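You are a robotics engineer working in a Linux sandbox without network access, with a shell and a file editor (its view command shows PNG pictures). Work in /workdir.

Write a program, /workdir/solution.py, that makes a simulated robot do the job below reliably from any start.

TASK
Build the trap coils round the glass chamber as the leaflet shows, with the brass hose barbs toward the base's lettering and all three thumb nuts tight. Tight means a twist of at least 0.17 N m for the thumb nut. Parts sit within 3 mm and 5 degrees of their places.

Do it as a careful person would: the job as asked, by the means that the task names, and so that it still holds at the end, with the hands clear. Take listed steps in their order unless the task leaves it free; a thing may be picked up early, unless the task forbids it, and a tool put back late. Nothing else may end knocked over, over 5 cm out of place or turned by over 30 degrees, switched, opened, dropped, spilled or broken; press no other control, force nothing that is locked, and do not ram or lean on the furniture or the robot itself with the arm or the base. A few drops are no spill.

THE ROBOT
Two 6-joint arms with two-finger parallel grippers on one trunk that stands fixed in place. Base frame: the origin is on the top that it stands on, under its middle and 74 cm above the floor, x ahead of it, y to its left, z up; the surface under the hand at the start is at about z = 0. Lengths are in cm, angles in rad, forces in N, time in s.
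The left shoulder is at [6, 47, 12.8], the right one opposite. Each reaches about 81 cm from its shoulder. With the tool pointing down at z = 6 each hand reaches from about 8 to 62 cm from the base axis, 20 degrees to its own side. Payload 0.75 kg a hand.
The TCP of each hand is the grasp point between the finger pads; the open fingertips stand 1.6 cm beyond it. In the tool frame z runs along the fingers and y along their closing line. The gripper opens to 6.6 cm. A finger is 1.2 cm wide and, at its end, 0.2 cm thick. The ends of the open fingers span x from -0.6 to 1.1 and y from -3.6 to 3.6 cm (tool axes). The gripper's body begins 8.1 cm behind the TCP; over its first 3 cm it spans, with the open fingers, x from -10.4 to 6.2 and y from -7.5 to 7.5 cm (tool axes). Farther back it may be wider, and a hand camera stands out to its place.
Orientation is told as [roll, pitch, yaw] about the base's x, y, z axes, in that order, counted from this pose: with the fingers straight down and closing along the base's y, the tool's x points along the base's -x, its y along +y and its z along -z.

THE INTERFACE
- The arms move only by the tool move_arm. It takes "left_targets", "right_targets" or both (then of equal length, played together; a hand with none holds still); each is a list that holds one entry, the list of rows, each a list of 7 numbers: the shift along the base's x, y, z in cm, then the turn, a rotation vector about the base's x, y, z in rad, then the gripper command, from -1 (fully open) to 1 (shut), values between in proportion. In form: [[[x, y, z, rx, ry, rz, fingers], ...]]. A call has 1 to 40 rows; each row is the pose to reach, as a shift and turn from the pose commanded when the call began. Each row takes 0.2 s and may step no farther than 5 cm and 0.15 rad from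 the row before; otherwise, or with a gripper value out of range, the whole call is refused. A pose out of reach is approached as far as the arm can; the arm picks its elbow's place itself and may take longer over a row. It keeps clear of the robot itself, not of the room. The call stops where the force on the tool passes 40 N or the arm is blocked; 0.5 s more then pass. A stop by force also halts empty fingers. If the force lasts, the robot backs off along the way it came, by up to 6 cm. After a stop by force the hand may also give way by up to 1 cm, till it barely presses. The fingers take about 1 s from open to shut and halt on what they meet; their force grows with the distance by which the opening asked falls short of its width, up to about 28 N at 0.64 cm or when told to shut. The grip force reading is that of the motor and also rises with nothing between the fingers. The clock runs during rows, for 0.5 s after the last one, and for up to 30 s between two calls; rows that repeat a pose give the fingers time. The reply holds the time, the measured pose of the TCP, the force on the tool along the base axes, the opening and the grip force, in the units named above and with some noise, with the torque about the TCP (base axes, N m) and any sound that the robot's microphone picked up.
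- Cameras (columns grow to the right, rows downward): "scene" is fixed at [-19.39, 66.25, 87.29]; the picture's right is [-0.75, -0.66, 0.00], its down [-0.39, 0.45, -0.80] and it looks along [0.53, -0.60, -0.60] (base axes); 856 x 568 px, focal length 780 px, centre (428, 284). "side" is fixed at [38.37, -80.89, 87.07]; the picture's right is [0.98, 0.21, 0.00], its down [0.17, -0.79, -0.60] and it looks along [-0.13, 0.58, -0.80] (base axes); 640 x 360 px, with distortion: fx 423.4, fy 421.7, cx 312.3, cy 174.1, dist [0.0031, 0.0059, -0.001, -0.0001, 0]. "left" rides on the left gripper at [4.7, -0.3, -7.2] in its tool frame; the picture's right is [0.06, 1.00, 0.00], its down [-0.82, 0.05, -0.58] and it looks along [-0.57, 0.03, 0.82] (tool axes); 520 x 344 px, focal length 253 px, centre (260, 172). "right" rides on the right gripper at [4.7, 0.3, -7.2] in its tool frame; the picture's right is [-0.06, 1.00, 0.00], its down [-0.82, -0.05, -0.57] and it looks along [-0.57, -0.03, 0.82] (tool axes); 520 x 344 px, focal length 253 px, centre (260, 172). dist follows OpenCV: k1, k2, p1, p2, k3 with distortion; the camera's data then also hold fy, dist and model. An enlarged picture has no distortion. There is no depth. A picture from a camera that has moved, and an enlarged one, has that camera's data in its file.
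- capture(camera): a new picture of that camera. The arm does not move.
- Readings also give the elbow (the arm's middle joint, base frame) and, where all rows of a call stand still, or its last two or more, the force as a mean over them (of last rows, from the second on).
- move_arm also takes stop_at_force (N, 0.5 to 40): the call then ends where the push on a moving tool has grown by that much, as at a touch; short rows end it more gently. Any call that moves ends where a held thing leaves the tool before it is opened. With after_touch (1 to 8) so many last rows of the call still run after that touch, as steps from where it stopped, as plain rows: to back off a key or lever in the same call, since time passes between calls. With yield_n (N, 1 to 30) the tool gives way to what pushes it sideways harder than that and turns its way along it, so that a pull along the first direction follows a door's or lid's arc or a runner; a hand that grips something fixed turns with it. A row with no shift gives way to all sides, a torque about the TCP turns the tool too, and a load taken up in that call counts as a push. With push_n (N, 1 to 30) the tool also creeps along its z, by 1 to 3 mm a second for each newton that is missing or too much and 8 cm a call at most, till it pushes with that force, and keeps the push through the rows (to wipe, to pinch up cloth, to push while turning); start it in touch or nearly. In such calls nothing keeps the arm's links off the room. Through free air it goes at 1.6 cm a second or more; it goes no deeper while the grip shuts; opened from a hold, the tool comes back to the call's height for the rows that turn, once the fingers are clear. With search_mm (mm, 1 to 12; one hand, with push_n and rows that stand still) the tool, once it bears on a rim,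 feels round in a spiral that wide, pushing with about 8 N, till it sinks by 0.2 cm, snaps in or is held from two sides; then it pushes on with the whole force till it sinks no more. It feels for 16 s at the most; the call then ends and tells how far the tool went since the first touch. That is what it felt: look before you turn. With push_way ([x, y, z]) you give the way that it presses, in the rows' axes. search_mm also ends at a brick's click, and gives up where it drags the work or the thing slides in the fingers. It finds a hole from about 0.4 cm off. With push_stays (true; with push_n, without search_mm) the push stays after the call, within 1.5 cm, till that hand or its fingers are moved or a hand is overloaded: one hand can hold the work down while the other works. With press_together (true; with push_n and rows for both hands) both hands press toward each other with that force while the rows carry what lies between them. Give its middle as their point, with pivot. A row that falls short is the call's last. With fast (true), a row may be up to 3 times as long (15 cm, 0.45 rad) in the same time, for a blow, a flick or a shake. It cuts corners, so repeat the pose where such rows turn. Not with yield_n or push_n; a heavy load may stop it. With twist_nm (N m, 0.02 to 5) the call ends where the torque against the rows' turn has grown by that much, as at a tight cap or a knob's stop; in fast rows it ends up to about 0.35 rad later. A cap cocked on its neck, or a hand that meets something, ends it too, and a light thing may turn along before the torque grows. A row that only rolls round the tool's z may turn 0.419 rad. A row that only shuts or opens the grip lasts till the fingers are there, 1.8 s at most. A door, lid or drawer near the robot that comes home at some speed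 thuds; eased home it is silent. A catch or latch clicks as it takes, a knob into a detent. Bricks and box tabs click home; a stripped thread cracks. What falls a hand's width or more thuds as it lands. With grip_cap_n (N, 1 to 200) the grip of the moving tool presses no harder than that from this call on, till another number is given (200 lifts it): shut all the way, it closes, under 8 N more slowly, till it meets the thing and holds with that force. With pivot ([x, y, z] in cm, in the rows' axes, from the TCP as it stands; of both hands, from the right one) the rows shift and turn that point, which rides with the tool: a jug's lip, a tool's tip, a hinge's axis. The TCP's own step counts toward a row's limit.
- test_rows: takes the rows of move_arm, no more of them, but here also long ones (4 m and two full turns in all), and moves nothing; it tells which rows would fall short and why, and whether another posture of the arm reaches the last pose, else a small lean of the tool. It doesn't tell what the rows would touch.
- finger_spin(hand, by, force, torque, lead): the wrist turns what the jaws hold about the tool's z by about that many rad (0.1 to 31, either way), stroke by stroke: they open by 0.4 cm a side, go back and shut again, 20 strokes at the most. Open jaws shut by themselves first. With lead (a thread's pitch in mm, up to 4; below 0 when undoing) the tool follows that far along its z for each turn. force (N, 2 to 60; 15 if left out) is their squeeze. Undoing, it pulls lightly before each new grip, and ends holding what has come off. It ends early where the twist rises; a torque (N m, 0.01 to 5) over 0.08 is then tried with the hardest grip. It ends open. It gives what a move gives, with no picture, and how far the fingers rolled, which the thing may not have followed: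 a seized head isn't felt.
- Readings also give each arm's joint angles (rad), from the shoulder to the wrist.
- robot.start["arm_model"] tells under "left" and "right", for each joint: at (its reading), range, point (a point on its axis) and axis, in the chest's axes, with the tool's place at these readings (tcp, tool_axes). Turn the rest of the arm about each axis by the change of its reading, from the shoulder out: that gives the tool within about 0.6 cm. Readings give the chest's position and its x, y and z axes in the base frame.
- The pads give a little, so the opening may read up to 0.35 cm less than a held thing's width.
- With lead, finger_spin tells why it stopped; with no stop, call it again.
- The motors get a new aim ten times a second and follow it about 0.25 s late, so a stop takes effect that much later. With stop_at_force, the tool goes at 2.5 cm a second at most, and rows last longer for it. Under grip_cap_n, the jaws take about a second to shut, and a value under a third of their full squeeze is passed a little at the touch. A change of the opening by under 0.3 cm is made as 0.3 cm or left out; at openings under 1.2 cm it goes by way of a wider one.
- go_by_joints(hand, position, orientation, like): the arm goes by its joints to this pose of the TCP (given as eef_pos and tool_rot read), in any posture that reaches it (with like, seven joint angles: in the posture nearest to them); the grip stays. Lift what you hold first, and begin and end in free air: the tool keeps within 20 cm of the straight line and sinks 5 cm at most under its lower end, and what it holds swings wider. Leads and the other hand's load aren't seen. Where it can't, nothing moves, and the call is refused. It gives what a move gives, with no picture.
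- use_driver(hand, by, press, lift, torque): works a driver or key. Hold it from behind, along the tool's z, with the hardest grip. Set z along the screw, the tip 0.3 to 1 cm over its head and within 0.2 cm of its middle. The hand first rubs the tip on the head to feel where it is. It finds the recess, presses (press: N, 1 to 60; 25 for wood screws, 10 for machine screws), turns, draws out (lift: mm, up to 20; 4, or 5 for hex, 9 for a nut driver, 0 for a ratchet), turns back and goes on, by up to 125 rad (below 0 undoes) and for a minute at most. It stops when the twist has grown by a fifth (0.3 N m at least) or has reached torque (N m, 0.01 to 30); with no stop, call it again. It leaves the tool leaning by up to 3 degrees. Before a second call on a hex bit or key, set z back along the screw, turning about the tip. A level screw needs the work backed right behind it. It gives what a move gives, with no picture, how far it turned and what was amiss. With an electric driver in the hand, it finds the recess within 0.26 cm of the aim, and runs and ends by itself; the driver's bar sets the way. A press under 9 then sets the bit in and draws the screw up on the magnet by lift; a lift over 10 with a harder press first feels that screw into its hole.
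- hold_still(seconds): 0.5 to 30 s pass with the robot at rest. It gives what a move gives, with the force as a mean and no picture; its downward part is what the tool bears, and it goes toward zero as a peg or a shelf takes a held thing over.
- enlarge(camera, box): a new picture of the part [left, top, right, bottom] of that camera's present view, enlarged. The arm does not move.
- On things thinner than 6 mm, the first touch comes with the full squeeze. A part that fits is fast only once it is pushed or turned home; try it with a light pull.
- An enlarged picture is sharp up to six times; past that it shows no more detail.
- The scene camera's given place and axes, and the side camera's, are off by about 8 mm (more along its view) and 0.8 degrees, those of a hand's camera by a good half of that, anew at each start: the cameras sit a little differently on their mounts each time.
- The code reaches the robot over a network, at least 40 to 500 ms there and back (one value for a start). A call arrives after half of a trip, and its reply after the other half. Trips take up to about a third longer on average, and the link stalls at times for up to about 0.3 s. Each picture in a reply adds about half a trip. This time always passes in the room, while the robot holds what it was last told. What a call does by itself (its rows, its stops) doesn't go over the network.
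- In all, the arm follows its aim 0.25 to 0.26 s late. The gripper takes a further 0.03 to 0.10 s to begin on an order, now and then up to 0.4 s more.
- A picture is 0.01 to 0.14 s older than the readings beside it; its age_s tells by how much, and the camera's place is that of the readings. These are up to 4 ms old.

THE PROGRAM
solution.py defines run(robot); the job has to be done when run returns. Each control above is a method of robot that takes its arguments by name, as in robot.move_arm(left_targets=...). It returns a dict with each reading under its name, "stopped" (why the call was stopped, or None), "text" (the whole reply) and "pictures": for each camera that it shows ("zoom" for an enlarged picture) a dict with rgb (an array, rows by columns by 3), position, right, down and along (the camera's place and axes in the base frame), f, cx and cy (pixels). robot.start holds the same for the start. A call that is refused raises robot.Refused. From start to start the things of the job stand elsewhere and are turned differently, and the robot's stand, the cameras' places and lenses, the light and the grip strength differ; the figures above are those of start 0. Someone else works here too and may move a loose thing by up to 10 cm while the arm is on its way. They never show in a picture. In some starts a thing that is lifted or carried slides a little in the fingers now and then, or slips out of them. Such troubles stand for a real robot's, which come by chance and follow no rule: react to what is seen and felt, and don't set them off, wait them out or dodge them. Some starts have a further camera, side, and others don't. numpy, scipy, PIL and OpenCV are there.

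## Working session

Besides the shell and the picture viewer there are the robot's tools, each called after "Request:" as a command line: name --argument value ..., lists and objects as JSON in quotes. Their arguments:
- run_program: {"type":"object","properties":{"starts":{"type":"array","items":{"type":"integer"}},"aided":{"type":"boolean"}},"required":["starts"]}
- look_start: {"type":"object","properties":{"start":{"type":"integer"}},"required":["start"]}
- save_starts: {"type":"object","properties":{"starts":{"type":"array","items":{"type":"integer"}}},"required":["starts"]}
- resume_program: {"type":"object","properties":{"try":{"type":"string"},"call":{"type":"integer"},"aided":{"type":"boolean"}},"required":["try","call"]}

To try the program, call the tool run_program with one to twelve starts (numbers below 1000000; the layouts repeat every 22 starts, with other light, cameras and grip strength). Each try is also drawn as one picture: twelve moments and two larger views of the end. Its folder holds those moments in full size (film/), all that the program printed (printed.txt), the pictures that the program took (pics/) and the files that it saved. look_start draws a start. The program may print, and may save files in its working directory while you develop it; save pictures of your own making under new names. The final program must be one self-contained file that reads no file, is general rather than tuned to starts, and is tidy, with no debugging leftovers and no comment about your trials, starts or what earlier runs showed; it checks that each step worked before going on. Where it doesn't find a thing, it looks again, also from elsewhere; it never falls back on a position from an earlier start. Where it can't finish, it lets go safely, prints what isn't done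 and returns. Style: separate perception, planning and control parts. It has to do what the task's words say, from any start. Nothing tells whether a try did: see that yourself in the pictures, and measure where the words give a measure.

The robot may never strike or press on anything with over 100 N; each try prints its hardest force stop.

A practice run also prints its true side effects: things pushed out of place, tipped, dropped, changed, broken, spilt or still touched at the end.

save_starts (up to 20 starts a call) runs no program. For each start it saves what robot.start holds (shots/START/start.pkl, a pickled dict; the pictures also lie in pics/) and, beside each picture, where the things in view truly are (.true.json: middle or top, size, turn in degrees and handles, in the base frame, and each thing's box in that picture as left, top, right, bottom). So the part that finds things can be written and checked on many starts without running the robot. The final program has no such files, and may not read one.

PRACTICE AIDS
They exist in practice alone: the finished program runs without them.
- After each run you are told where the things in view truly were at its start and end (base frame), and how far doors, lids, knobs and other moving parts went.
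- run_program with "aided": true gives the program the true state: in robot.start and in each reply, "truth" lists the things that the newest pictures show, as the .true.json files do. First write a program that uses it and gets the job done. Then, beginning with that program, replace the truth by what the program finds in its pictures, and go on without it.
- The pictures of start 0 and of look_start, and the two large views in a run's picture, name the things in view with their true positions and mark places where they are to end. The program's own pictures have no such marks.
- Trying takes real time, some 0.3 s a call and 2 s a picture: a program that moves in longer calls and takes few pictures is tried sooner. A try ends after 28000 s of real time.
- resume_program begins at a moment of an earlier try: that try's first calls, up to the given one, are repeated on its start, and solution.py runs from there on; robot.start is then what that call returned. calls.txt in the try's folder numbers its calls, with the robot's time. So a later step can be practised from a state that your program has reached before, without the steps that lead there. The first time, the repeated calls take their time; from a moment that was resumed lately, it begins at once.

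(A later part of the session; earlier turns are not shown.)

```bash
cd /workdir && cat src/d_table.py
```

```text
# ======================================================================================
# PERCEPTION: the mat and what stands on it
# ======================================================================================
class Mat:
    """Where a view shows the bare green mat, and where something blue or brass."""

    def __init__(self, view):
        logs = np.log(cv2.GaussianBlur(view.rgb.astype(np.float32), (0, 0), 0.7) + 6)
        chroma = logs[..., ::2] - logs[..., 1:2]                    # red and blue against green
        green = np.all(chroma < -0.1, axis=2)
        for _ in range(3):
            usual = np.median(chroma[green], axis=0) if green.sum() > 200 else np.float32([-0.25, -0.33])
            green = np.all(np.abs(chroma - usual) < 0.1, axis=2)
        red, blue = np.moveaxis(chroma - usual, 2, 0)
        self.view = view
        self.bare = ((red > -0.2) & (red < 0.125) & (np.abs(blue) < 0.16)).astype(np.float32)
        self.blue = (blue > 0.55).astype(np.float32)
        self.brass = ((red > 0.22) & (blue < 0.0)).astype(np.float32)
        self.inland = cv2.distanceTransform(self.bare.astype(np.uint8), cv2.DIST_L2, 3)

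    def at(self, layer, points):
        """A layer's values where these points show; 0 for points out of view."""
        pixels = self.view.project(points)
        values, shown = np.zeros(pixels.shape[:-1], np.float32), self.view.contains(pixels)
        values[shown] = map_coordinates(layer, pixels[shown].T[::-1], order=1)
        return values

    def free(self, points, margin):
        """Which points have bare mat behind them and for so many cm all round."""
        distance = np.linalg.norm(points - self.view.camera[:3, 3], axis=-1)
        return self.at(self.inland, points) > 1 + margin * self.view.f / distance


def level_grid(low, high, cell):
    """Points (rows along x, columns along y) on the table's top."""
    xs, ys = (np.arange(a, b, cell) for a, b in zip(low, high))
    return np.dstack([*np.meshgrid(xs, ys, indexing="ij"), np.zeros((len(xs), len(ys)))])


def square_places(view, keep=4):
    """Poses at which a square of the base's size lies on the mat, in a view told in the robot's frame."""
    cell = 0.5
    grid = level_grid((0, -75), (85, 75), cell) + BASE_TOP / 2 * UP
    mat = Mat(view)
    seen = mat.at(1 - 2 * mat.bare, grid)
    offsets = level_grid((-13, -13), (13.1, 13.1), cell)
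    yaws, scores = np.arange(0, 90, 6) * DEG, []
    for yaw in yaws:
        out = np.abs(offsets @ rot_z(yaw)).max(axis=2) - BASE_HALF
        inside, border = (out < -0.3) & (out > -3), (out > 0.7) & (out < 2.2)
        kernel = inside / inside.sum() - border / border.sum()
        scores.append(cv2.filter2D(seen, -1, kernel, borderType=cv2.BORDER_CONSTANT))
    scores = np.array(scores)
    return [upright(*grid[index][:2], 0, yaws[scores[:, index[0], index[1]].argmax()])
            for index in peaks(scores.max(axis=0), 10, keep)]


def find_base(view):
    """The base's pose in the robot's frame, or None. Its rods tell which side is the lettered one."""
    prior = spread([0.02, 0.02, 0.1], 1.0)
    fits = [fit_shape(BASE, [view], T @ upright(0, 0, 0, k * 90 * DEG), prior, 0.9)
            for T in square_places(view) for k in range(4)]
    best = max(fits, key=lambda fit: fit.support * (fit.count > 240))
    if best.support < 0.65 or best.count <= 240:
        return None
    return upright(*view.on_level(view.project(best.T[:3, 3]), 0)[:2], 0, yaw_of(best.T))


class Part:
    """One part at the pose T; its support tells how surely it was made out."""

    def __init__(self, kind, T, support=1.0):
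        self.kind, self.T, self.support = kind, T, support

    @property
    def quarters(self):
        return quarters_of(self.T)

    @property
    def middle(self):
        return apply(self.T, self.kind.middle)

    @property
    def radius(self):
        """How far it reaches over the table from its middle."""
        return max(self.kind.radius, self.kind.height / 2 if self.quarters == 1 else 0)

    def like_poses(self):
        """The poses in which it would look the same; a spacer is alike at both ends."""
        poses = [self.T @ turn for turn in self.kind.turns]
        if self.kind is SPACER and self.quarters:
            poses += [T @ pose(rot_x(np.pi), 2 * SPACER.middle) for T in poses]
        return poses


def quarters_of(T):
    """By how many quarter turns a part at this pose is tipped over."""
    return round(tilt_of(T) / (90 * DEG))


def lean_of(kind, T):
    """How far a part at this pose is from resting flat."""
    return abs(tilt_of(T) - kind.tilts[quarters_of(T)])


def on_table(kind, T, flat_within=6 * DEG):
    """The pose T, brought down onto the table, and set flat there unless the part leans on something."""
    flat, R = kind.tilts[quarters_of(T)], T[:3, :3]
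    if lean_of(kind, T) < flat_within:
        R = rot_between(R[:, 2], np.cos(flat) * UP + np.sin(flat) * unit(R[:, 2] * [1, 1, 0])) @ R
    T = pose(R, apply(T, kind.middle) - R @ kind.middle)
    return shifted(T, -kind.heights(T)[0] * UP)


def turned_like(T, other):
    """The pose T of a round part, turned about its own axis to match the other pose."""
    return pose(rot_between(other[:3, 2], T[:3, 2]) @ other[:3, :3], T[:3, 3])


def fit_resting(kind, views, start, reach, leaning=False):
    """Fits a part that rests on the table, about at the pose start."""
    tilt, height = (0.15, 0.25) if leaning or lean_of(kind, start) > DEG else (0.004, 0.08)
    yaw = 0.15 if quarters_of(start) == 1 else 0.08 if kind.ring else 0.001
    own_axes = np.kron(np.eye(2), start[:3, :3])
    prior = own_axes.T @ spread([tilt, tilt, yaw], [1.0, 1.0, height]) @ own_axes
    return fit_shape(kind.shape, views, start, prior, reach)


def fit_flat_or_leaning(kind, views, start, reach):
    """Fits a part flat on the table or, where that is clearly better, leaning on something."""
    flat = fit_resting(kind, views, on_table(kind, start, 45 * DEG), reach)
    leans = lean_of(kind, start) > DEG
    if flat.support > 0.7 and not leans:
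        return flat
    leaning = fit_resting(kind, views, start if leans else flat.T, 1.5 * reach, leaning=True)
    return leaning if merit(kind, leaning) > merit(kind, flat) + (0.03 if leans else 0.1) else flat


def credit(kind, fit):
    """A fit's support, with an allowance for a tipped glass chamber, whose polished foot mirrors the mat."""
    return fit.support + 0.15 * (kind is GLASS and quarters_of(fit.T) == 1)


def merit(kind, fit):
    """A fit's credit, less what speaks against it if the part hovers over the table or sinks into it."""
    return credit(kind, fit) - 0.5 * max(abs(kind.heights(fit.T)[0]) - 0.1, 0)


def find_near(kind, view, T, reach):
    """The best fit of a part that rests on the table within reach (cm) of the pose T."""
    level = apply(T, kind.middle)[2]
    places = [view.on_level(view.project(apply(slid, kind.middle)), level)
              for slid in slide_shape(kind.shape, view, T, reach)]
    starts = [T] + [shifted(T, place - apply(T, kind.middle)) for place in places]
    return max((fit_resting(kind, [view], start, 0.5) for start in starts), key=lambda fit: fit.support)


def other_way_up(views, fit):
    """A better fit of a nut that lies flat, with its boss at the other side; or None. It takes a close view."""
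    flip = pose(rot_y(np.pi), 1.7 * UP)                             # about the middle of the disc
    other = fit_resting(NUT, views, on_table(NUT, fit.T @ flip), 0.3, leaning=True)
    boss_up = 0.05 if quarters_of(other.T) == 2 else -0.05          # the boss's edges are the fainter ones
    return other if merit(NUT, other) + boss_up > merit(NUT, fit) else None


def best_fit(shape, views, starts, prior, reaches):
    fits = (fit_shape(shape, views, start, prior, reach) for start in starts for reach in reaches)
    return max(fits, key=lambda fit: fit.support)


def fit_held(kind, views, T, tool):
    """Fits a part in the fingers, where it may have slid down, swung or turned from the pose T."""
    prior = spread([0.06, 0.06, 0.06 if kind.ring else 0.001], 0.3)
    pads = tool @ upright(0, 0, 1.0)
    swings = [pads @ pose(exp_rot(np.array(turn) * DEG)) @ inverse(pads)
              for turn in ((0, 0, 0), (0, -3, 0), (0, 3, 0), (-2, 0, 0), (2, 0, 0))]
    turns = [upright(0, 0, 0, angle * DEG) for angle in (-4, 4, -8, 8) if kind.ring]
    starts = [swing @ T for swing in swings] + [T @ turn for turn in turns]
    starts += [shifted(T, -drop * UP) for drop in (0.3, 0.6, 0.9)]
    best = best_fit(kind.shape, views, starts, prior, (0.12, 0.35))
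    starts = [swing @ shifted(best.T, -drop * UP) for swing in swings for drop in (0, 0.3)]
    return max(best, best_fit(kind.shape, views, starts, prior, (0.15,)), key=lambda fit: fit.support)


def fit_stacked(kind, views, T, lifts):
    """Fits a part that is on the rods or in the socket, about so far above the pose T."""
    prior = spread([0.03, 0.03, 0.01 if kind.ring else 0.001], [0.08, 0.08, 0.5])
    return best_fit(kind.shape, views, [shifted(T, lift * UP) for lift in lifts], prior, (0.12, 0.3))


def sight_base(views, doubt, stacked=()):
    """Fits the base, and the parts stacked on it, given the covariance of where the camera should see it."""
    origin, shape = np.eye(4), copy.deepcopy(BASE)
    for part in stacked:
        shape.include(part.kind.shape, part.T[:3, 3])
    reach = min(3 * np.sqrt(np.diag(doubt))[3:].max() + 0.2, 7.0)
    starts = [origin] + (slide_shape(shape, views[0], origin, reach) if reach > 0.5 else [])
    starts += [fit_shape(shape, views, start, 4 * doubt, 2.0, mean=origin).T for start in starts if reach > 2]
    return max((fit_shape(shape, views, start, 4 * doubt, min(reach, 1.0), mean=origin) for start in starts),
               key=lambda fit: fit.support)


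def barb_evidence(mats, T):
    """For a cooling plate's three like poses, how much speaks for the hose barbs being on that side."""
    barbs, flanks = (np.array([apply(T @ turn, points) for turn in COIL.turns]) for points in (BARBS, BESIDE_BARBS))
    return sum(2 * mat.at(mat.brass - mat.bare, barbs).mean(axis=1)
               + mat.at(mat.bare - 2 * mat.brass, flanks).mean(axis=1) for mat in mats)


class Survey:
    """Carves away all space through which some view sees the mat; what is left may be solid."""

    REACH, CELL, CEILING = 56.0, 0.2, 29

    def __init__(self, views):
        self.mats = [Mat(view) for view in views]

    def heights(self):
        """A grid of 1 cm and the height that things have at most at each of its points."""
        grid = level_grid((-90, -90), (90, 90), 1.0)
        heights = np.full(grid.shape[:2], float(self.CEILING))
        for level in (0, 1, 2, 3, 4.5, 6, 8, 10, 12, 14, 17, 20, 23, 26):
            for mat in self.mats:
                unknown = heights > level
                heights[unknown] = np.where(mat.free(grid[unknown] + level * UP, 0.4), level, heights[unknown])
        return grid, heights

    def solid(self, grid, level):
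        """From 1, where no view sees the mat through a point at this level, to 0."""
        return 1 - np.clip(sum(mat.at(mat.bare, grid + level * UP) for mat in self.mats) / 2.5, 0, 1)

    def best_views(self, kind, T, count=4):
        """The views that show most of a part at this pose, and from nearest."""
        outlines = [Outline(kind.shape, T, mat.view) for mat in self.mats]
        worth = [len(o.points) ** 2 * o.scale * self.amid_mat(mat, kind, T) for o, mat in zip(outlines, self.mats)]
        return [self.mats[k].view for k in np.argsort(worth)[::-1][:count] if worth[k] > 0]

    @staticmethod
    def amid_mat(mat, kind, T):
        around = apply(T, [[(kind.radius + 0.8) * heading(a) for a in np.arange(12) * 30 * DEG]])
        return float(mat.at(mat.bare, around).mean())

    def parts(self, maybe_fallen=(), was_bare=None):
        """All loose parts that can be made out, the surest first.

        Those of some kinds may have fallen over, at points for which was_bare tells that nothing stood there.
        """
        grid = level_grid((-self.REACH,) * 2, (self.REACH,) * 2, self.CELL)
        low = self.solid(grid, 0.5)
        low[np.abs(grid).max(axis=2) < BASE_HALF + 0.1] = 0
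        rings = self.rings(grid, low)
        self.erase(rings, grid, low)
        small = self.standing_parts(grid, low)
        self.erase([part for part in small if part.support > 0.7 and part.kind is not NUT], grid, low)
        for kind in maybe_fallen:
            small += self.fallen_parts(kind, grid, low * was_bare(grid.reshape(-1, 3)).reshape(low.shape))
        return sorted(rings + without_doubles(small), key=lambda part: -part.support)

    def shows_barbs(self, part):
        """Whether the views leave no doubt at which side a cooling plate has its hose barbs."""
        evidence = barb_evidence(self.mats, part.T)
        return evidence[0] > evidence[1:].max() + 8

    @staticmethod
    def erase(parts, grid, low):
        for part in parts:
            near = np.linalg.norm(grid - part.middle, axis=2) < part.radius + 3
            low[near] *= part.kind.shape.distance(apply(inverse(part.T), grid[near] + 0.5 * UP)) > 0.15

    def share(self, image, inner, outer):
        """For each cell, the image's mean over a ring of these radii round it."""
        radius = np.linalg.norm(level_grid((-6, -6), (6.1, 6.1), self.CELL), axis=2)
        kernel = ((radius >= inner) & (radius <= outer)).astype(np.float32)
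        return cv2.filter2D(image.astype(np.float32), -1, kernel / kernel.sum())

    def rings(self, grid, low):
        """The coils and the cooling plates; the plates are blue."""
        score = self.share(low, 2.4, 3.9) - 0.4 * self.share(low, 0, 1.8) - 0.8 * self.share(low, 4.4, 5.4)
        found = []
        for index in peaks(score, 20, 8):
            if score[index] < 0.3:
                break
            turns = [upright(*grid[index][:2], 0, yaw) for yaw in np.arange(0, 360, 4) * DEG]
            ears = self.solid(np.array([apply(T, np.vstack([RODS, 1.1 * RODS])) for T in turns]), 0.6).mean(axis=1)
            wall = np.array([apply(T, [[3.15, 0, 0.9]]) for T in turns])
            kind = PLATE if sorted(mat.at(mat.blue, wall).mean() for mat in self.mats)[-2] > 0.4 else COIL
            start = turns[gaussian_filter1d(ears, 1.5, mode="wrap").argmax()]
            fit = self.fit_ring(kind, start)
            if kind is PLATE:
                fit = self.fit_ring(kind, on_table(kind, fit.T) @ COIL.turns[barb_evidence(self.mats, fit.T).argmax()])
            found.append(Part(kind, on_table(kind, fit.T), fit.support))
        return [part for part in found if part.support > LEAST_SUPPORT]

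    def fit_ring(self, kind, start):
        return fit_flat_or_leaning(kind, self.best_views(kind, start), start, 0.8)

    def standing_parts(self, grid, low):
        """The spacers, the nuts and the glass chamber, as far as they stand upright."""
        high, found = self.solid(grid, 2.8), []
        slim = np.minimum(self.share(low, 0, 0.6), self.share(high, 0, 0.6)) - self.share(low, 1.1, 1.8)
        wide = self.share(low, 0, 1.1) - self.share(low, 1.6, 2.2)
        for score, kinds in ((slim, [SPACER, GLASS]), (wide, [NUT, GLASS])):
            for index in peaks(score, 6, 16):
                for kind in kinds if score[index] > 0.25 else ():
                    start = upright(*grid[index][:2])
                    fit = fit_resting(kind, self.best_views(kind, start), start, 0.7)
                    found.append(Part(kind, upright(*fit.T[:2, 3]), merit(kind, fit)))
        return without_doubles(found)

    def fallen_parts(self, kind, grid, low):
        """Parts that lie on their side, upside down or leaning."""
        found = []
        for starts in self.fallen_nut_starts(grid, low) if kind is NUT else self.lying_starts(kind, grid, low):
            views = self.best_views(kind, starts[0])
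            fits = [fit_resting(kind, views, start, 0.8, leaning=True) for start in starts]
            fit = max(fits, key=lambda fit: merit(kind, fit))
            found.append(Part(kind, level_across(on_table(kind, fit.T)), merit(kind, fit) - 0.05))
        return found

    def lying_starts(self, kind, grid, low):
        """For each bar of about the part's length, the poses in which the part might lie there."""
        offsets, yaws, scores = level_grid((-6, -6), (6.1, 6.1), self.CELL), np.arange(0, 180, 15) * DEG, []
        for yaw in yaws:
            out = np.max(np.abs(offsets @ rot_z(yaw))[..., :2] - (kind.height / 2, kind.radius), axis=2)
            inside, border = out < -0.3, (out > 0.4) & (out < 1.2)
            scores.append(cv2.filter2D(low, -1, inside / inside.sum() - border / border.sum()))
        scores = np.array(scores)
        for index in peaks(scores.max(axis=0), 10, 10):
            column = scores[:, index[0], index[1]]
            if column.max() > (0.65 if kind is GLASS else 0.3):
                ends = [(0, 0)] if kind is SPACER else itertools.product((0, np.pi), (0, -0.6))
                bar = upright(*grid[index][:2], 0, yaws[column.argmax()])
                yield [bar @ upright(0, 0, 0, turn) @ upright(along, 0) @ kind.resting(1) for turn, along in ends]

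    def fallen_nut_starts(self, grid, low):
        """For each small patch of brass, the poses in which a nut might rest there."""
        score = self.share(low, 0, 0.8) - self.share(low, 2.0, 2.8)
        rests = [upright(0, 0, 0, yaw) @ NUT.resting(1) for yaw in np.arange(0, 360, 30) * DEG]
        rests += [NUT.resting(0), NUT.resting(2)]
        for index in peaks(score, 8, 12):
            brass = sorted(float(mat.at(mat.brass, grid[index][None] + UP)[0]) for mat in self.mats)
            if score[index] > 0.25 and brass[-3] > 0.5:
                yield [shifted(rest, grid[index]) for rest in rests]


def level_across(T):
    """The pose T of a round part, turned about its own axis so that its y is level."""
    R = rot_z(np.arctan2(T[1, 2], T[0, 2])) @ rot_y(tilt_of(T))
    return pose(R, T[:3, 3])


def without_doubles(parts):
    """Of parts that claim the same place the surest; the glass goes first, as its foot is like a nut."""
    chosen = []
    for part in sorted(parts, key=lambda part: -part.support - 0.2 * (part.kind is GLASS)):
        spine = apply(part.T, np.outer(np.linspace(0, part.kind.height, 8), UP))
        alone = all(other.kind.shape.distance(apply(inverse(other.T), spine)).min() > 0.5 for other in chosen)
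        if part.support > LEAST_SUPPORT and alone:
            chosen.append(part)
    return chosen
```

```bash
cd /workdir && cat src/e_plan.py
```

```text
# ======================================================================================
# PLANNING
# ======================================================================================
class Seat:
    """A place in the stack. The part enters at the height entry and is let go so far above T."""

    def __init__(self, name, kind, T, entry=ROD_TOP, let_go=0.05):
        self.name, self.kind, self.T, self.entry, self.let_go = name, kind, T, entry, let_go

    def is_filled_by(self, fit):
        """Whether a fitted part sits here. Slim parts' heights show less well; a nut counts from its thread's start."""
        shift = fit.T[:3, 3] - self.T[:3, 3]
        return (fit.support > LEAST_SUPPORT and np.hypot(*shift[:2]) < 0.25 and tilt_of(fit.T) < 4 * DEG
                and -0.25 < shift[2] < {NUT: 0.9, SPACER: 0.7, GLASS: 0.45}.get(self.kind, 0.25))


def leaflet_steps():
    """The seats in the order in which the leaflet fills them."""
    def on_rods(kind, height, **more):
        return [Seat(f"{kind.name} {k + 1}", kind, upright(x, y, height), **more) for k, (x, y, _) in enumerate(RODS)]

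    return [Seat("lower cooling plate", PLATE, upright(0, 0, 1.0), let_go=0.95),     # the fingers stay above the socket
            Seat("lower coil", COIL, upright(0, 0, 2.0), let_go=0.15),
            Seat("glass chamber", GLASS, upright(0, 0, 1.0), entry=SOCKET_TOP),
            *on_rods(SPACER, 3.8),
            Seat("upper coil", COIL, upright(0, 0, 7.4), let_go=0.15),
            Seat("upper cooling plate", PLATE, upright(0, 0, 9.2)),
            *on_rods(NUT, 10.2, let_go=0.5)]                                         # there the thread begins


class Grip:
    """A way to hold a part: the tool's pose in the part's frame, and what speaks against it."""

    def __init__(self, T, cost):
        self.T, self.cost = T, cost


def ring_grips(sectors, tip):
    """One finger inside the ring's wall and one outside, between two ears."""
    asides, leans = (0, -12, 12, -20, 20, -28, 28), (0, -12, 12, -24, 24)
    for sector, aside, side, lean in itertools.product(sectors, asides, (-90, 90), leans):
        R = rot_z((sector + aside + side) * DEG) @ rot_y(lean * DEG) @ DOWNWARD
        tips = (RING_INNER + RING_OUTER) / 2 * heading((sector + aside) * DEG) + (tip + 0.3 * abs(lean) * DEG) * UP
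        yield Grip(pose(R, tips - R @ (0.25, 0, 1.6)), (lean / 22) ** 2 + (aside / 45) ** 2)


def round_grips(tips, leans, middle=0.2):
    """The part between the pads, with the fingertips at one of these heights."""
    for (rank, tip), lean in itertools.product(enumerate(tips), leans):
        R = rot_y(lean * DEG) @ DOWNWARD
        pads = (tip + 0.6 + 0.3 * abs(lean) * DEG) * UP
        yield Grip(pose(R, pads - R @ (middle, 0, 1.0)), (lean / 26) ** 2 + 0.4 * rank)


def fallen_grips(quarters, along, depth, leans, yaws=(0,)):
    """Grips on a part that is tipped over: so far along its axis, the fingers so much deeper than that."""
    for lean, yaw in itertools.product(leans, yaws):
        R = rot_y(-90 * quarters * DEG) @ rot_z(yaw * DEG) @ rot_y(lean * DEG) @ DOWNWARD
        up = np.array([np.sin(lean * DEG), 0, -np.cos(lean * DEG)])
        on_pads = np.array([0.3 - 0.55 * np.clip(lean / 20, -1, 1), 0, 1.6]) + depth * up
        yield Grip(pose(R, along * UP - R @ on_pads), (lean / 50) ** 2)


class Handling:
    """How a kind is taken: its grips, its width in them, the openings before and after, the squeeze.

    A fallen part is moved with a grip from above. A grip that leans far lets the hand swing it a
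    quarter turn nearer to upright.
    """

    def __init__(self, grips, width, opening, release, force=200, fallen=()):
        self.width, self.opening, self.release, self.force = width, opening, release, force
        self.grips, self.swings = {0: sorted(grips, key=lambda grip: grip.cost)}, {}
        for quarters, (along, depth) in enumerate(fallen, 1):
            self.grips[quarters] = list(fallen_grips(quarters, along, depth, (0, 15, -15, 30), (0, 180)))
            self.swings[quarters] = list(fallen_grips(quarters, along, depth, (40,)))


HANDLING = {
    PLATE: Handling(ring_grips((60, -60), 0.2), 1.9, 3.4, 2.7),
    COIL: Handling(ring_grips((60,), 0.4), 1.9, 3.4, 2.7),
    GLASS: Handling(round_grips((5.3,), (0, -10, 10, -20)), 2.0, 3.6, 2.8, force=12, fallen=[(5.3, 0.7)]),
    SPACER: Handling(round_grips((1.8, 2.4), (0, -12, 12, -24, 24, -35)), 1.3, 3.0, 2.4, fallen=[(2.3, 0.6)]),
    NUT: Handling(round_grips((0.3,), (0, -10, 10, -20, 20)), 2.4, 3.8, 3.3, fallen=[(0.95, 0.65), (0.85, 0.35)]),
}


def block_points(near, far, spacing):
    """Points on the near end and the sides of a block between two rectangles (x0, x1, y0, y1, z)."""
    points = []
    for k, (x0, x1, y0, y1, z) in enumerate(np.linspace(near, far, int((near[4] - far[4]) / spacing / 2) + 2)):
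        xs, ys = (np.linspace(a, b, int((b - a) / spacing) + 2) for a, b in ((x0, x1), (y0, y1)))
        points += [(x, y, z) for x in xs for y in ys if k == 0 or x in (x0, x1) or y in (y0, y1)]
    return points


def hand_points(opening, camera, spacing):
    """Points on the outside of the gripper, its camera and the wrist, in the tool's frame."""
    half, (x, y, z) = opening / 2, camera
    finger = np.array(block_points((-0.25, 0.85, half, half + 0.2, 1.6), (-1, 2, half, half + 2.45, -4), 0.7 * spacing)
                      + block_points((-1, 2, half, half + 4, -3.9), (-1.6, 2.2, half, half + 4, -7.8), 1.5 * spacing))
    body = (block_points((-3.3, 1.7, -7.5, 7.5, -7.86), (-3.3, 1.7, -7.5, 7.5, -11), spacing)
            + block_points((-10.4, -3.3, -3.5, 3.5, -8.5), (-10.4, -3.3, -3.5, 3.5, -14), 1.3 * spacing)
            + block_points((1.7, 5.6, -0.6, 0.6, -7.6), (1.7, 6.2, -0.6, 0.6, -11), spacing)
            + block_points((x - 0.6, x + 0.7, y - 0.7, y + 0.7, z + 0.5),
                           (x - 0.6, x + 1.4, y - 0.8, y + 0.8, z - 1.5), spacing)
            + block_points((-5, 6.2, -5, 5, -11), (-4, 4, -4, 4, -24), 2.5))
    return np.vstack([finger, finger * [1, -1, 1], body])


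class Room:
    """Tells how far points are from the known things, and from whatever else the survey left solid."""

    FAR = 4.0

    def __init__(self, survey, loose, placed):
        self.loose, self.placed = loose, placed
        self.grid, heights = survey.heights()
        heights[(np.abs(self.grid).max(axis=2) < BASE_HALF + 2.5) & (heights < 21)] = 0
        explained = np.abs(self.grid).max(axis=2) < BASE_HALF + 5
        for part in loose:
            apart = np.linalg.norm(self.grid - part.middle * [1, 1, 0], axis=2) - part.radius
            top = part.kind.heights(part.T)[1]
            heights[(apart < 1.5 + 0.7 * top) & (heights < top + 6)] = 0
            explained |= apart < 3.5 + top
        patches = cv2.connectedComponents((heights > 0).astype(np.uint8))[1]
        heights[~np.isin(patches, patches[~explained])] = 0         # what the known things hid from view
        solid = np.arange(survey.CEILING + 10) + 0.5 < heights[..., None]
        self.field = np.where(solid, 0.5 - distance_transform_edt(solid), distance_transform_edt(~solid) - 0.5)

    def to_known(self, points, without=None):
        gaps = np.minimum(points[:, 2] + 0.2, self.FAR)             # the fingertips may come close to the mat
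        things = [(part.kind.shape, part.T, part.kind.radius + part.kind.height / 2, part.kind.height / 2)
                  for part in self.loose + self.placed if part is not without]
        for shape, T, radius, middle in things + [(BASE, np.eye(4), 11.5, 5.0)]:
            near = np.sum((points - apply(T, middle * UP)) ** 2, axis=1) < (radius + self.FAR) ** 2
            if near.any():
                gaps[near] = np.minimum(gaps[near], shape.distance(apply(inverse(T), points[near])))
        return gaps

    def is_bare(self, points):
        """Whether these points of the table are free of things other than the kit's parts."""
        return self.to_unknown(points + 0.5 * UP) > 0.3

    def to_unknown(self, points):
        return map_coordinates(self.field, (points - self.grid[0, 0] - 0.5 * UP).T, order=1, mode="nearest")


class Plan:
    """A part is taken at the pose start with a grip, and let go at the pose end."""

    def __init__(self, part, grip, start, end, cost):
        self.part, self.grip, self.start, self.end, self.cost = part, grip, start, end, cost


def cheapest(plans):
    return min(filter(None, plans), key=lambda plan: plan.cost, default=None)


class Planner:
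    """Chooses grips, ways and viewpoints for one arm. Without a room it keeps above everything."""

    LOOK_FROM = 7.0                         # a part is looked at from so far above its grip
    HIGH = 33.0                             # nothing on the table reaches up to the TCP at this height
    # For looking round: cm from the shoulder, and the degrees of the waist's turn, the tool's lean and its roll.
    SWEEP = ((30, 5, 0, 0), (18, 0, 6, 0), (18, 65, 6, 0), (30, 80, 0, 0), (28, 65, -6, 150),
             (38, 45, 0, 90), (30, 45, 0, 0), (44, 72, -9, 0), (44, 55, -14, 0), (38, 62, 0, -90),
             (44, 30, -9, 0), (44, 0, -9, 0), (38, -12, 0, 90), (36, 15, 0, -90))

    def __init__(self, calibration, room, clear_of_itself):
        self.calibration, self.room, self.clear_of_itself = calibration, room, clear_of_itself
        self.arm = calibration.arm.standing(calibration.stand)
        self.shoulder = apply(self.arm.stand, self.arm.shoulder) * [1, 1, 0]

    def outside(self, opening, spacing=0.7):
        return hand_points(opening, self.calibration.mount[:3, 3], spacing)

    # ---- grips
    def crowding(self, T, points, without=None):
        """A cost for how near the hand at T comes to other things; infinite if it would touch."""
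        placed = apply(T, points)
        wanted = np.interp(-points[:, 2], (-1.6, 0, 8), (0.25, 0.6, 0.9))
        known = np.min(self.room.to_known(placed, without) / wanted)
        unknown = np.min(self.room.to_unknown(placed))
        if known < 0.1 or unknown < -3:
            return np.inf
        return 3 * max(1 - known, 0) ** 2 + 0.15 * max(2 - known, 0) + 0.2 * max(2 - unknown, 0) ** 2

    def awkwardness(self, T, rise):
        """A cost for the arm's posture at T and so far above it; infinite if out of reach."""
        cost = 0.0
        for height in (0, rise):
            q = self.arm.joints(shifted(T, height * UP))
            if q is None or abs(q[5]) > 2.75:
                return np.inf
            cost += 0.02 * abs(q[5]) + 1.5 * max(0.55 - q[2], 0) + 0.3 * max(abs(q[3]) - 0.4, 0)
        return cost + 3 * abs(T[2, 1])

    def best_pose(self, poses, grip, rise, points, without):
        best, lowest = None, np.inf
        for T in poses:
            cost = self.awkwardness(T @ grip.T, rise)
            if cost < lowest:
                cost += self.crowding(T @ grip.T, points, without)
            if cost < lowest and self.spares_the_robot(T @ grip.T):
                best, lowest = T, cost
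        return best, lowest

    def spares_the_robot(self, T):
        """Whether the hand can come straight down to T, and a little nearer, without meeting the arm's foot."""
        inward = self.shoulder - T[:3, 3] * [1, 1, 0]
        if np.linalg.norm(inward) > 24:
            return True
        way_down = (shifted(T, 0.4 * unit(inward) + height * UP) for height in (18, 11, 7, 3, 0))
        return self.clear_of_itself([self.arm.joints(step, strict=False) for step in way_down])

    def transfer(self, part, grips, ends, rise):
        """The best plan to bring the part to one of the poses ends, coming down by rise; or None."""
        handling, best = HANDLING[part.kind], None
        opened, released = self.outside(handling.opening), self.outside(handling.release)
        for grip in grips:
            if best and grip.cost > best.cost:
                break
            start, taking = self.best_pose(part.like_poses(), grip, self.LOOK_FROM, opened, part)
            end, leaving = self.best_pose(ends if taking < np.inf else [], grip, rise, released, part)
            if grip.cost + taking + leaving < (best.cost if best else np.inf):
                best = Plan(part, grip, start, end, grip.cost + taking + leaving)
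        return best

    def to_seat(self, part, seat):
        end = shifted(seat.T, seat.let_go * UP)
        ends = [end @ turn for turn in part.kind.turns]
        return self.transfer(part, HANDLING[part.kind].grips[0], ends, seat.entry + 1.5 - end[2, 3])

    def to_easy_spot(self, part, other):
        """A plan to set the part down, lying as it does, where the other planner's arm takes it easily."""
        spots = self.easy_spots(part, part.quarters, other)
        return self.transfer(part, HANDLING[part.kind].grips[part.quarters], spots, 3.0)

    def toward_upright(self, part):
        """A plan to set a fallen part down a quarter turn nearer to upright."""
        spots = self.easy_spots(part, part.quarters - 1, self)
        return self.transfer(part, HANDLING[part.kind].swings[part.quarters], spots, 3.0)

    def easy_spots(self, part, quarters, other):
        """Poses for setting the part down on bare mat, within easy reach of this arm and the other."""
        grid, kind = self.room.grid, part.kind
        points = grid.reshape(-1, 3)
        strain = sum(np.maximum(np.abs(np.linalg.norm(points - planner.shoulder, axis=1) - 39) - 11, 0)
                     for planner in (self, other))
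        gaps = np.minimum(self.room.to_unknown(points + 0.5 * UP), np.abs(points).max(axis=1) - BASE_HALF - 1)
        for neighbour in self.room.loose:
            if neighbour is not part:
                gaps = np.minimum(gaps, np.linalg.norm(points - neighbour.middle, axis=1) - neighbour.radius)
        gaps -= part.radius
        worth = np.where((gaps > 1.2) & (strain < 14), np.minimum(gaps, 8) - 0.35 * strain, -99).reshape(grid.shape[:2])
        enough = max(worth.max() - 5, -99)
        spots = [upright(*grid[index][:2], 0, yaw) @ kind.resting(quarters)
                 for index in peaks(worth, 4, 14 if part.quarters else 4) if worth[index] > enough
                 for yaw in np.arange(0, 360, 30) * DEG]
        if quarters == 1:                           # it has to lie the right way round for the swing that follows
            swing, opened = HANDLING[kind].swings[1][0], other.outside(HANDLING[kind].opening, 1.5)
            spots = [T for T in spots if other.best_pose([T], swing, self.LOOK_FROM, opened, part)[1] < 1.2]
        return spots

    def put_away(self, part, held, other):
        """A pose on the mat for a part that is held at this pose in the tool's frame; or None."""
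        points = self.outside(HANDLING[part.kind].release)
        return self.best_pose(self.easy_spots(part, part.quarters, other), Grip(inverse(held), 0), 3.0, points, part)[0]

    def over_nut(self, T, roll, middle):
        """The upright tool round a nut at T, with the wrist at this roll and the nut at x = middle."""
        over = pose(DOWNWARD, T[:3, 3] + 1.9 * UP)
        return over @ upright(0, 0, 0, roll - self.arm.joints(over, strict=False)[5]) @ upright(-middle, 0)

    def distance_to(self, part):
        return np.linalg.norm(part.middle - self.shoulder)

    # ---- ways
    def drawn_in(self, T, radius=np.inf):
        """Joint angles for T, or for the nearest pose toward the shoulder that is within reach and radius."""
        outward = T[:3, 3] * [1, 1, 0] - self.shoulder
        distance = np.linalg.norm(outward)
        way = 1.0 if distance < 30 else -1.0
        for change in min(radius - distance, 0) + way * np.arange(0, 30, 1.0):
            q = self.arm.joints(shifted(T, change * unit(outward)), margin=0.03)
            if q is not None:
                return q
        return None

    def ascent(self, q, lowest, radius, points):
        """Waypoints from q straight up till the lowest of the points is at that height, then inward."""
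        T, path = self.arm.tool(q), [q]
        rise = max(lowest - apply(T, points)[:, 2].min(), 0)
        heights = np.linspace(0, rise, int(rise / 2) + 2)[1:] if rise else []
        steps = [self.drawn_in(shifted(T, height * UP)) for height in heights]
        for step in steps + ([self.drawn_in(shifted(T, rise * UP), radius)] if radius < np.inf else []):
            if step is not None:
                path.append(np.r_[step[:5], path[-1][5] + wrap(step[5] - path[-1][5])])
        return path

    def route(self, start, goal, points, without=None):
        """Joint waypoints from start to goal that keep the points (tool frame) best clear of everything."""
        best, lowest = None, np.inf
        for level, radius in itertools.product((9.5, 14.5, 21, 30.5) if self.room else (30.5,), (np.inf, 46, 38, 30)):
            corners = self.ascent(start, level, radius, points) + self.ascent(goal, level, radius, points)[::-1]
            path = [q for a, b in zip(corners, corners[1:])
                    for q in np.linspace(a, b, int(np.abs(b - a).max() / 0.06) + 2)[1:]]
            tools = np.array([self.arm.tool(q) for q in [start] + path])
            steps = np.linalg.norm(np.diff(tools[:, :3, 3], axis=0), axis=1)
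            cost = 0.02 * steps.sum()
            if self.room and cost < lowest:
                swept = np.concatenate([apply(T, points) for T in tools[1:]])
                known, unknown = (gaps.reshape(len(path), -1).min(axis=1)
                                  for gaps in (self.room.to_known(swept, without), self.room.to_unknown(swept)))
                nearness = np.maximum(2.5 - known, 0) ** 2 + 0.3 * np.maximum(3 - unknown, 0) ** 2
                touching = 60 * np.maximum(1.4 - known, 0) ** 2     # far worse than space that is merely unseen
                cost += (steps + 0.3) @ (nearness + touching)
            if cost < lowest:
                best, lowest = path, cost
        return best

    def resting(self):
        return self.arm.joints(self.arm.stand @ pose(DOWNWARD, self.arm.shoulder * [1, 1, 0] + (24, 0, self.HIGH)))

    # ---- viewpoints
    def over(self, kind, T):
        """A pose from which the camera looks down on a part at the pose T, a little from the arm's side."""
        top = np.r_[apply(T, kind.middle)[:2], kind.heights(T)[1]]
        R = rot_z(np.arctan2(*(top - self.shoulder)[1::-1])) @ DOWNWARD
        distance = max(16, ROD_TOP + 12 - top[2]) if np.abs(top[:2]).max() < BASE_HALF + 8 else 17
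        return pose(R, top + distance * (UP + 0.27 * R[:, 0]) - R @ self.calibration.mount[:3, 3])

    def sweep(self, twist=0.0):
        """High poses from which the camera sees all of the table that the arm works on."""
        inward = -np.sign(self.arm.shoulder[1])
        for radius, waist, lean, roll in self.SWEEP:
            waist = inward * (waist * DEG + twist)
            R = rot_z(waist) @ rot_y(lean * DEG) @ rot_z(inward * roll * DEG) @ DOWNWARD
            T = pose(R, self.arm.shoulder * [1, 1, 0] + radius * heading(waist) + self.HIGH * UP)
            q = self.arm.joints(self.arm.stand @ T)
            if q is not None:
                yield q

    def viewpoints(self, target):
        """Joint angles from which the camera has a point in the free part of its picture, and its distances."""
        found, points, free_view = [], self.outside(6.6, 2.0), unit([-0.36, 0, 0.93])
        all_round = range(0, 360, 45)
        for slant, side, distance, spin in itertools.product((8, 22, 38, 50), all_round, (25, 33, 44, 52), all_round):
            back, R = rot_z(side * DEG) @ rot_y(slant * DEG) @ UP, rot_z(spin * DEG) @ DOWNWARD
            R = rot_between(R @ free_view, -back) @ R
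            T = pose(R, target + distance * back - R @ self.calibration.mount[:3, 3])
            q = self.arm.joints(T)
            if q is not None and R[2, 2] < -0.72:
                placed = apply(T, points)
                lowest = placed[:, 2].min()
                if lowest > 30 or self.room and lowest > 15 and self.room.to_unknown(placed).min() > 4:
                    found.append((q, distance))
        return found

    def overhead(self, target):
        """Joint angles for a near and steep look at a point, from a safe height; or None."""
        def cost(q):
            offset = (self.arm.tool(q) @ self.calibration.mount)[:3, 3] - target
            return offset[2] + 2 * np.hypot(*offset[:2]) + 2 * abs(q[5])

        return min((q for q, distance in self.viewpoints(target) if distance > 30), key=cost, default=None)

    def most_telling(self, viewpoints, q):
        """Of these viewpoints of the base, the index of the one that would teach the calibration most."""
        gains = []
        for there, distance in viewpoints:
            slopes, noise = self.calibration.slopes(there), spread(0.004 * DEG * distance, 0.0014 * distance)
            doubt = slopes @ self.calibration.covariance @ slopes.T
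            gain = np.linalg.slogdet(np.eye(6) + np.linalg.solve(noise, doubt))[1]
            gains.append(gain - 0.25 * np.abs(there - q).max())
        return int(np.argmax(gains))
```

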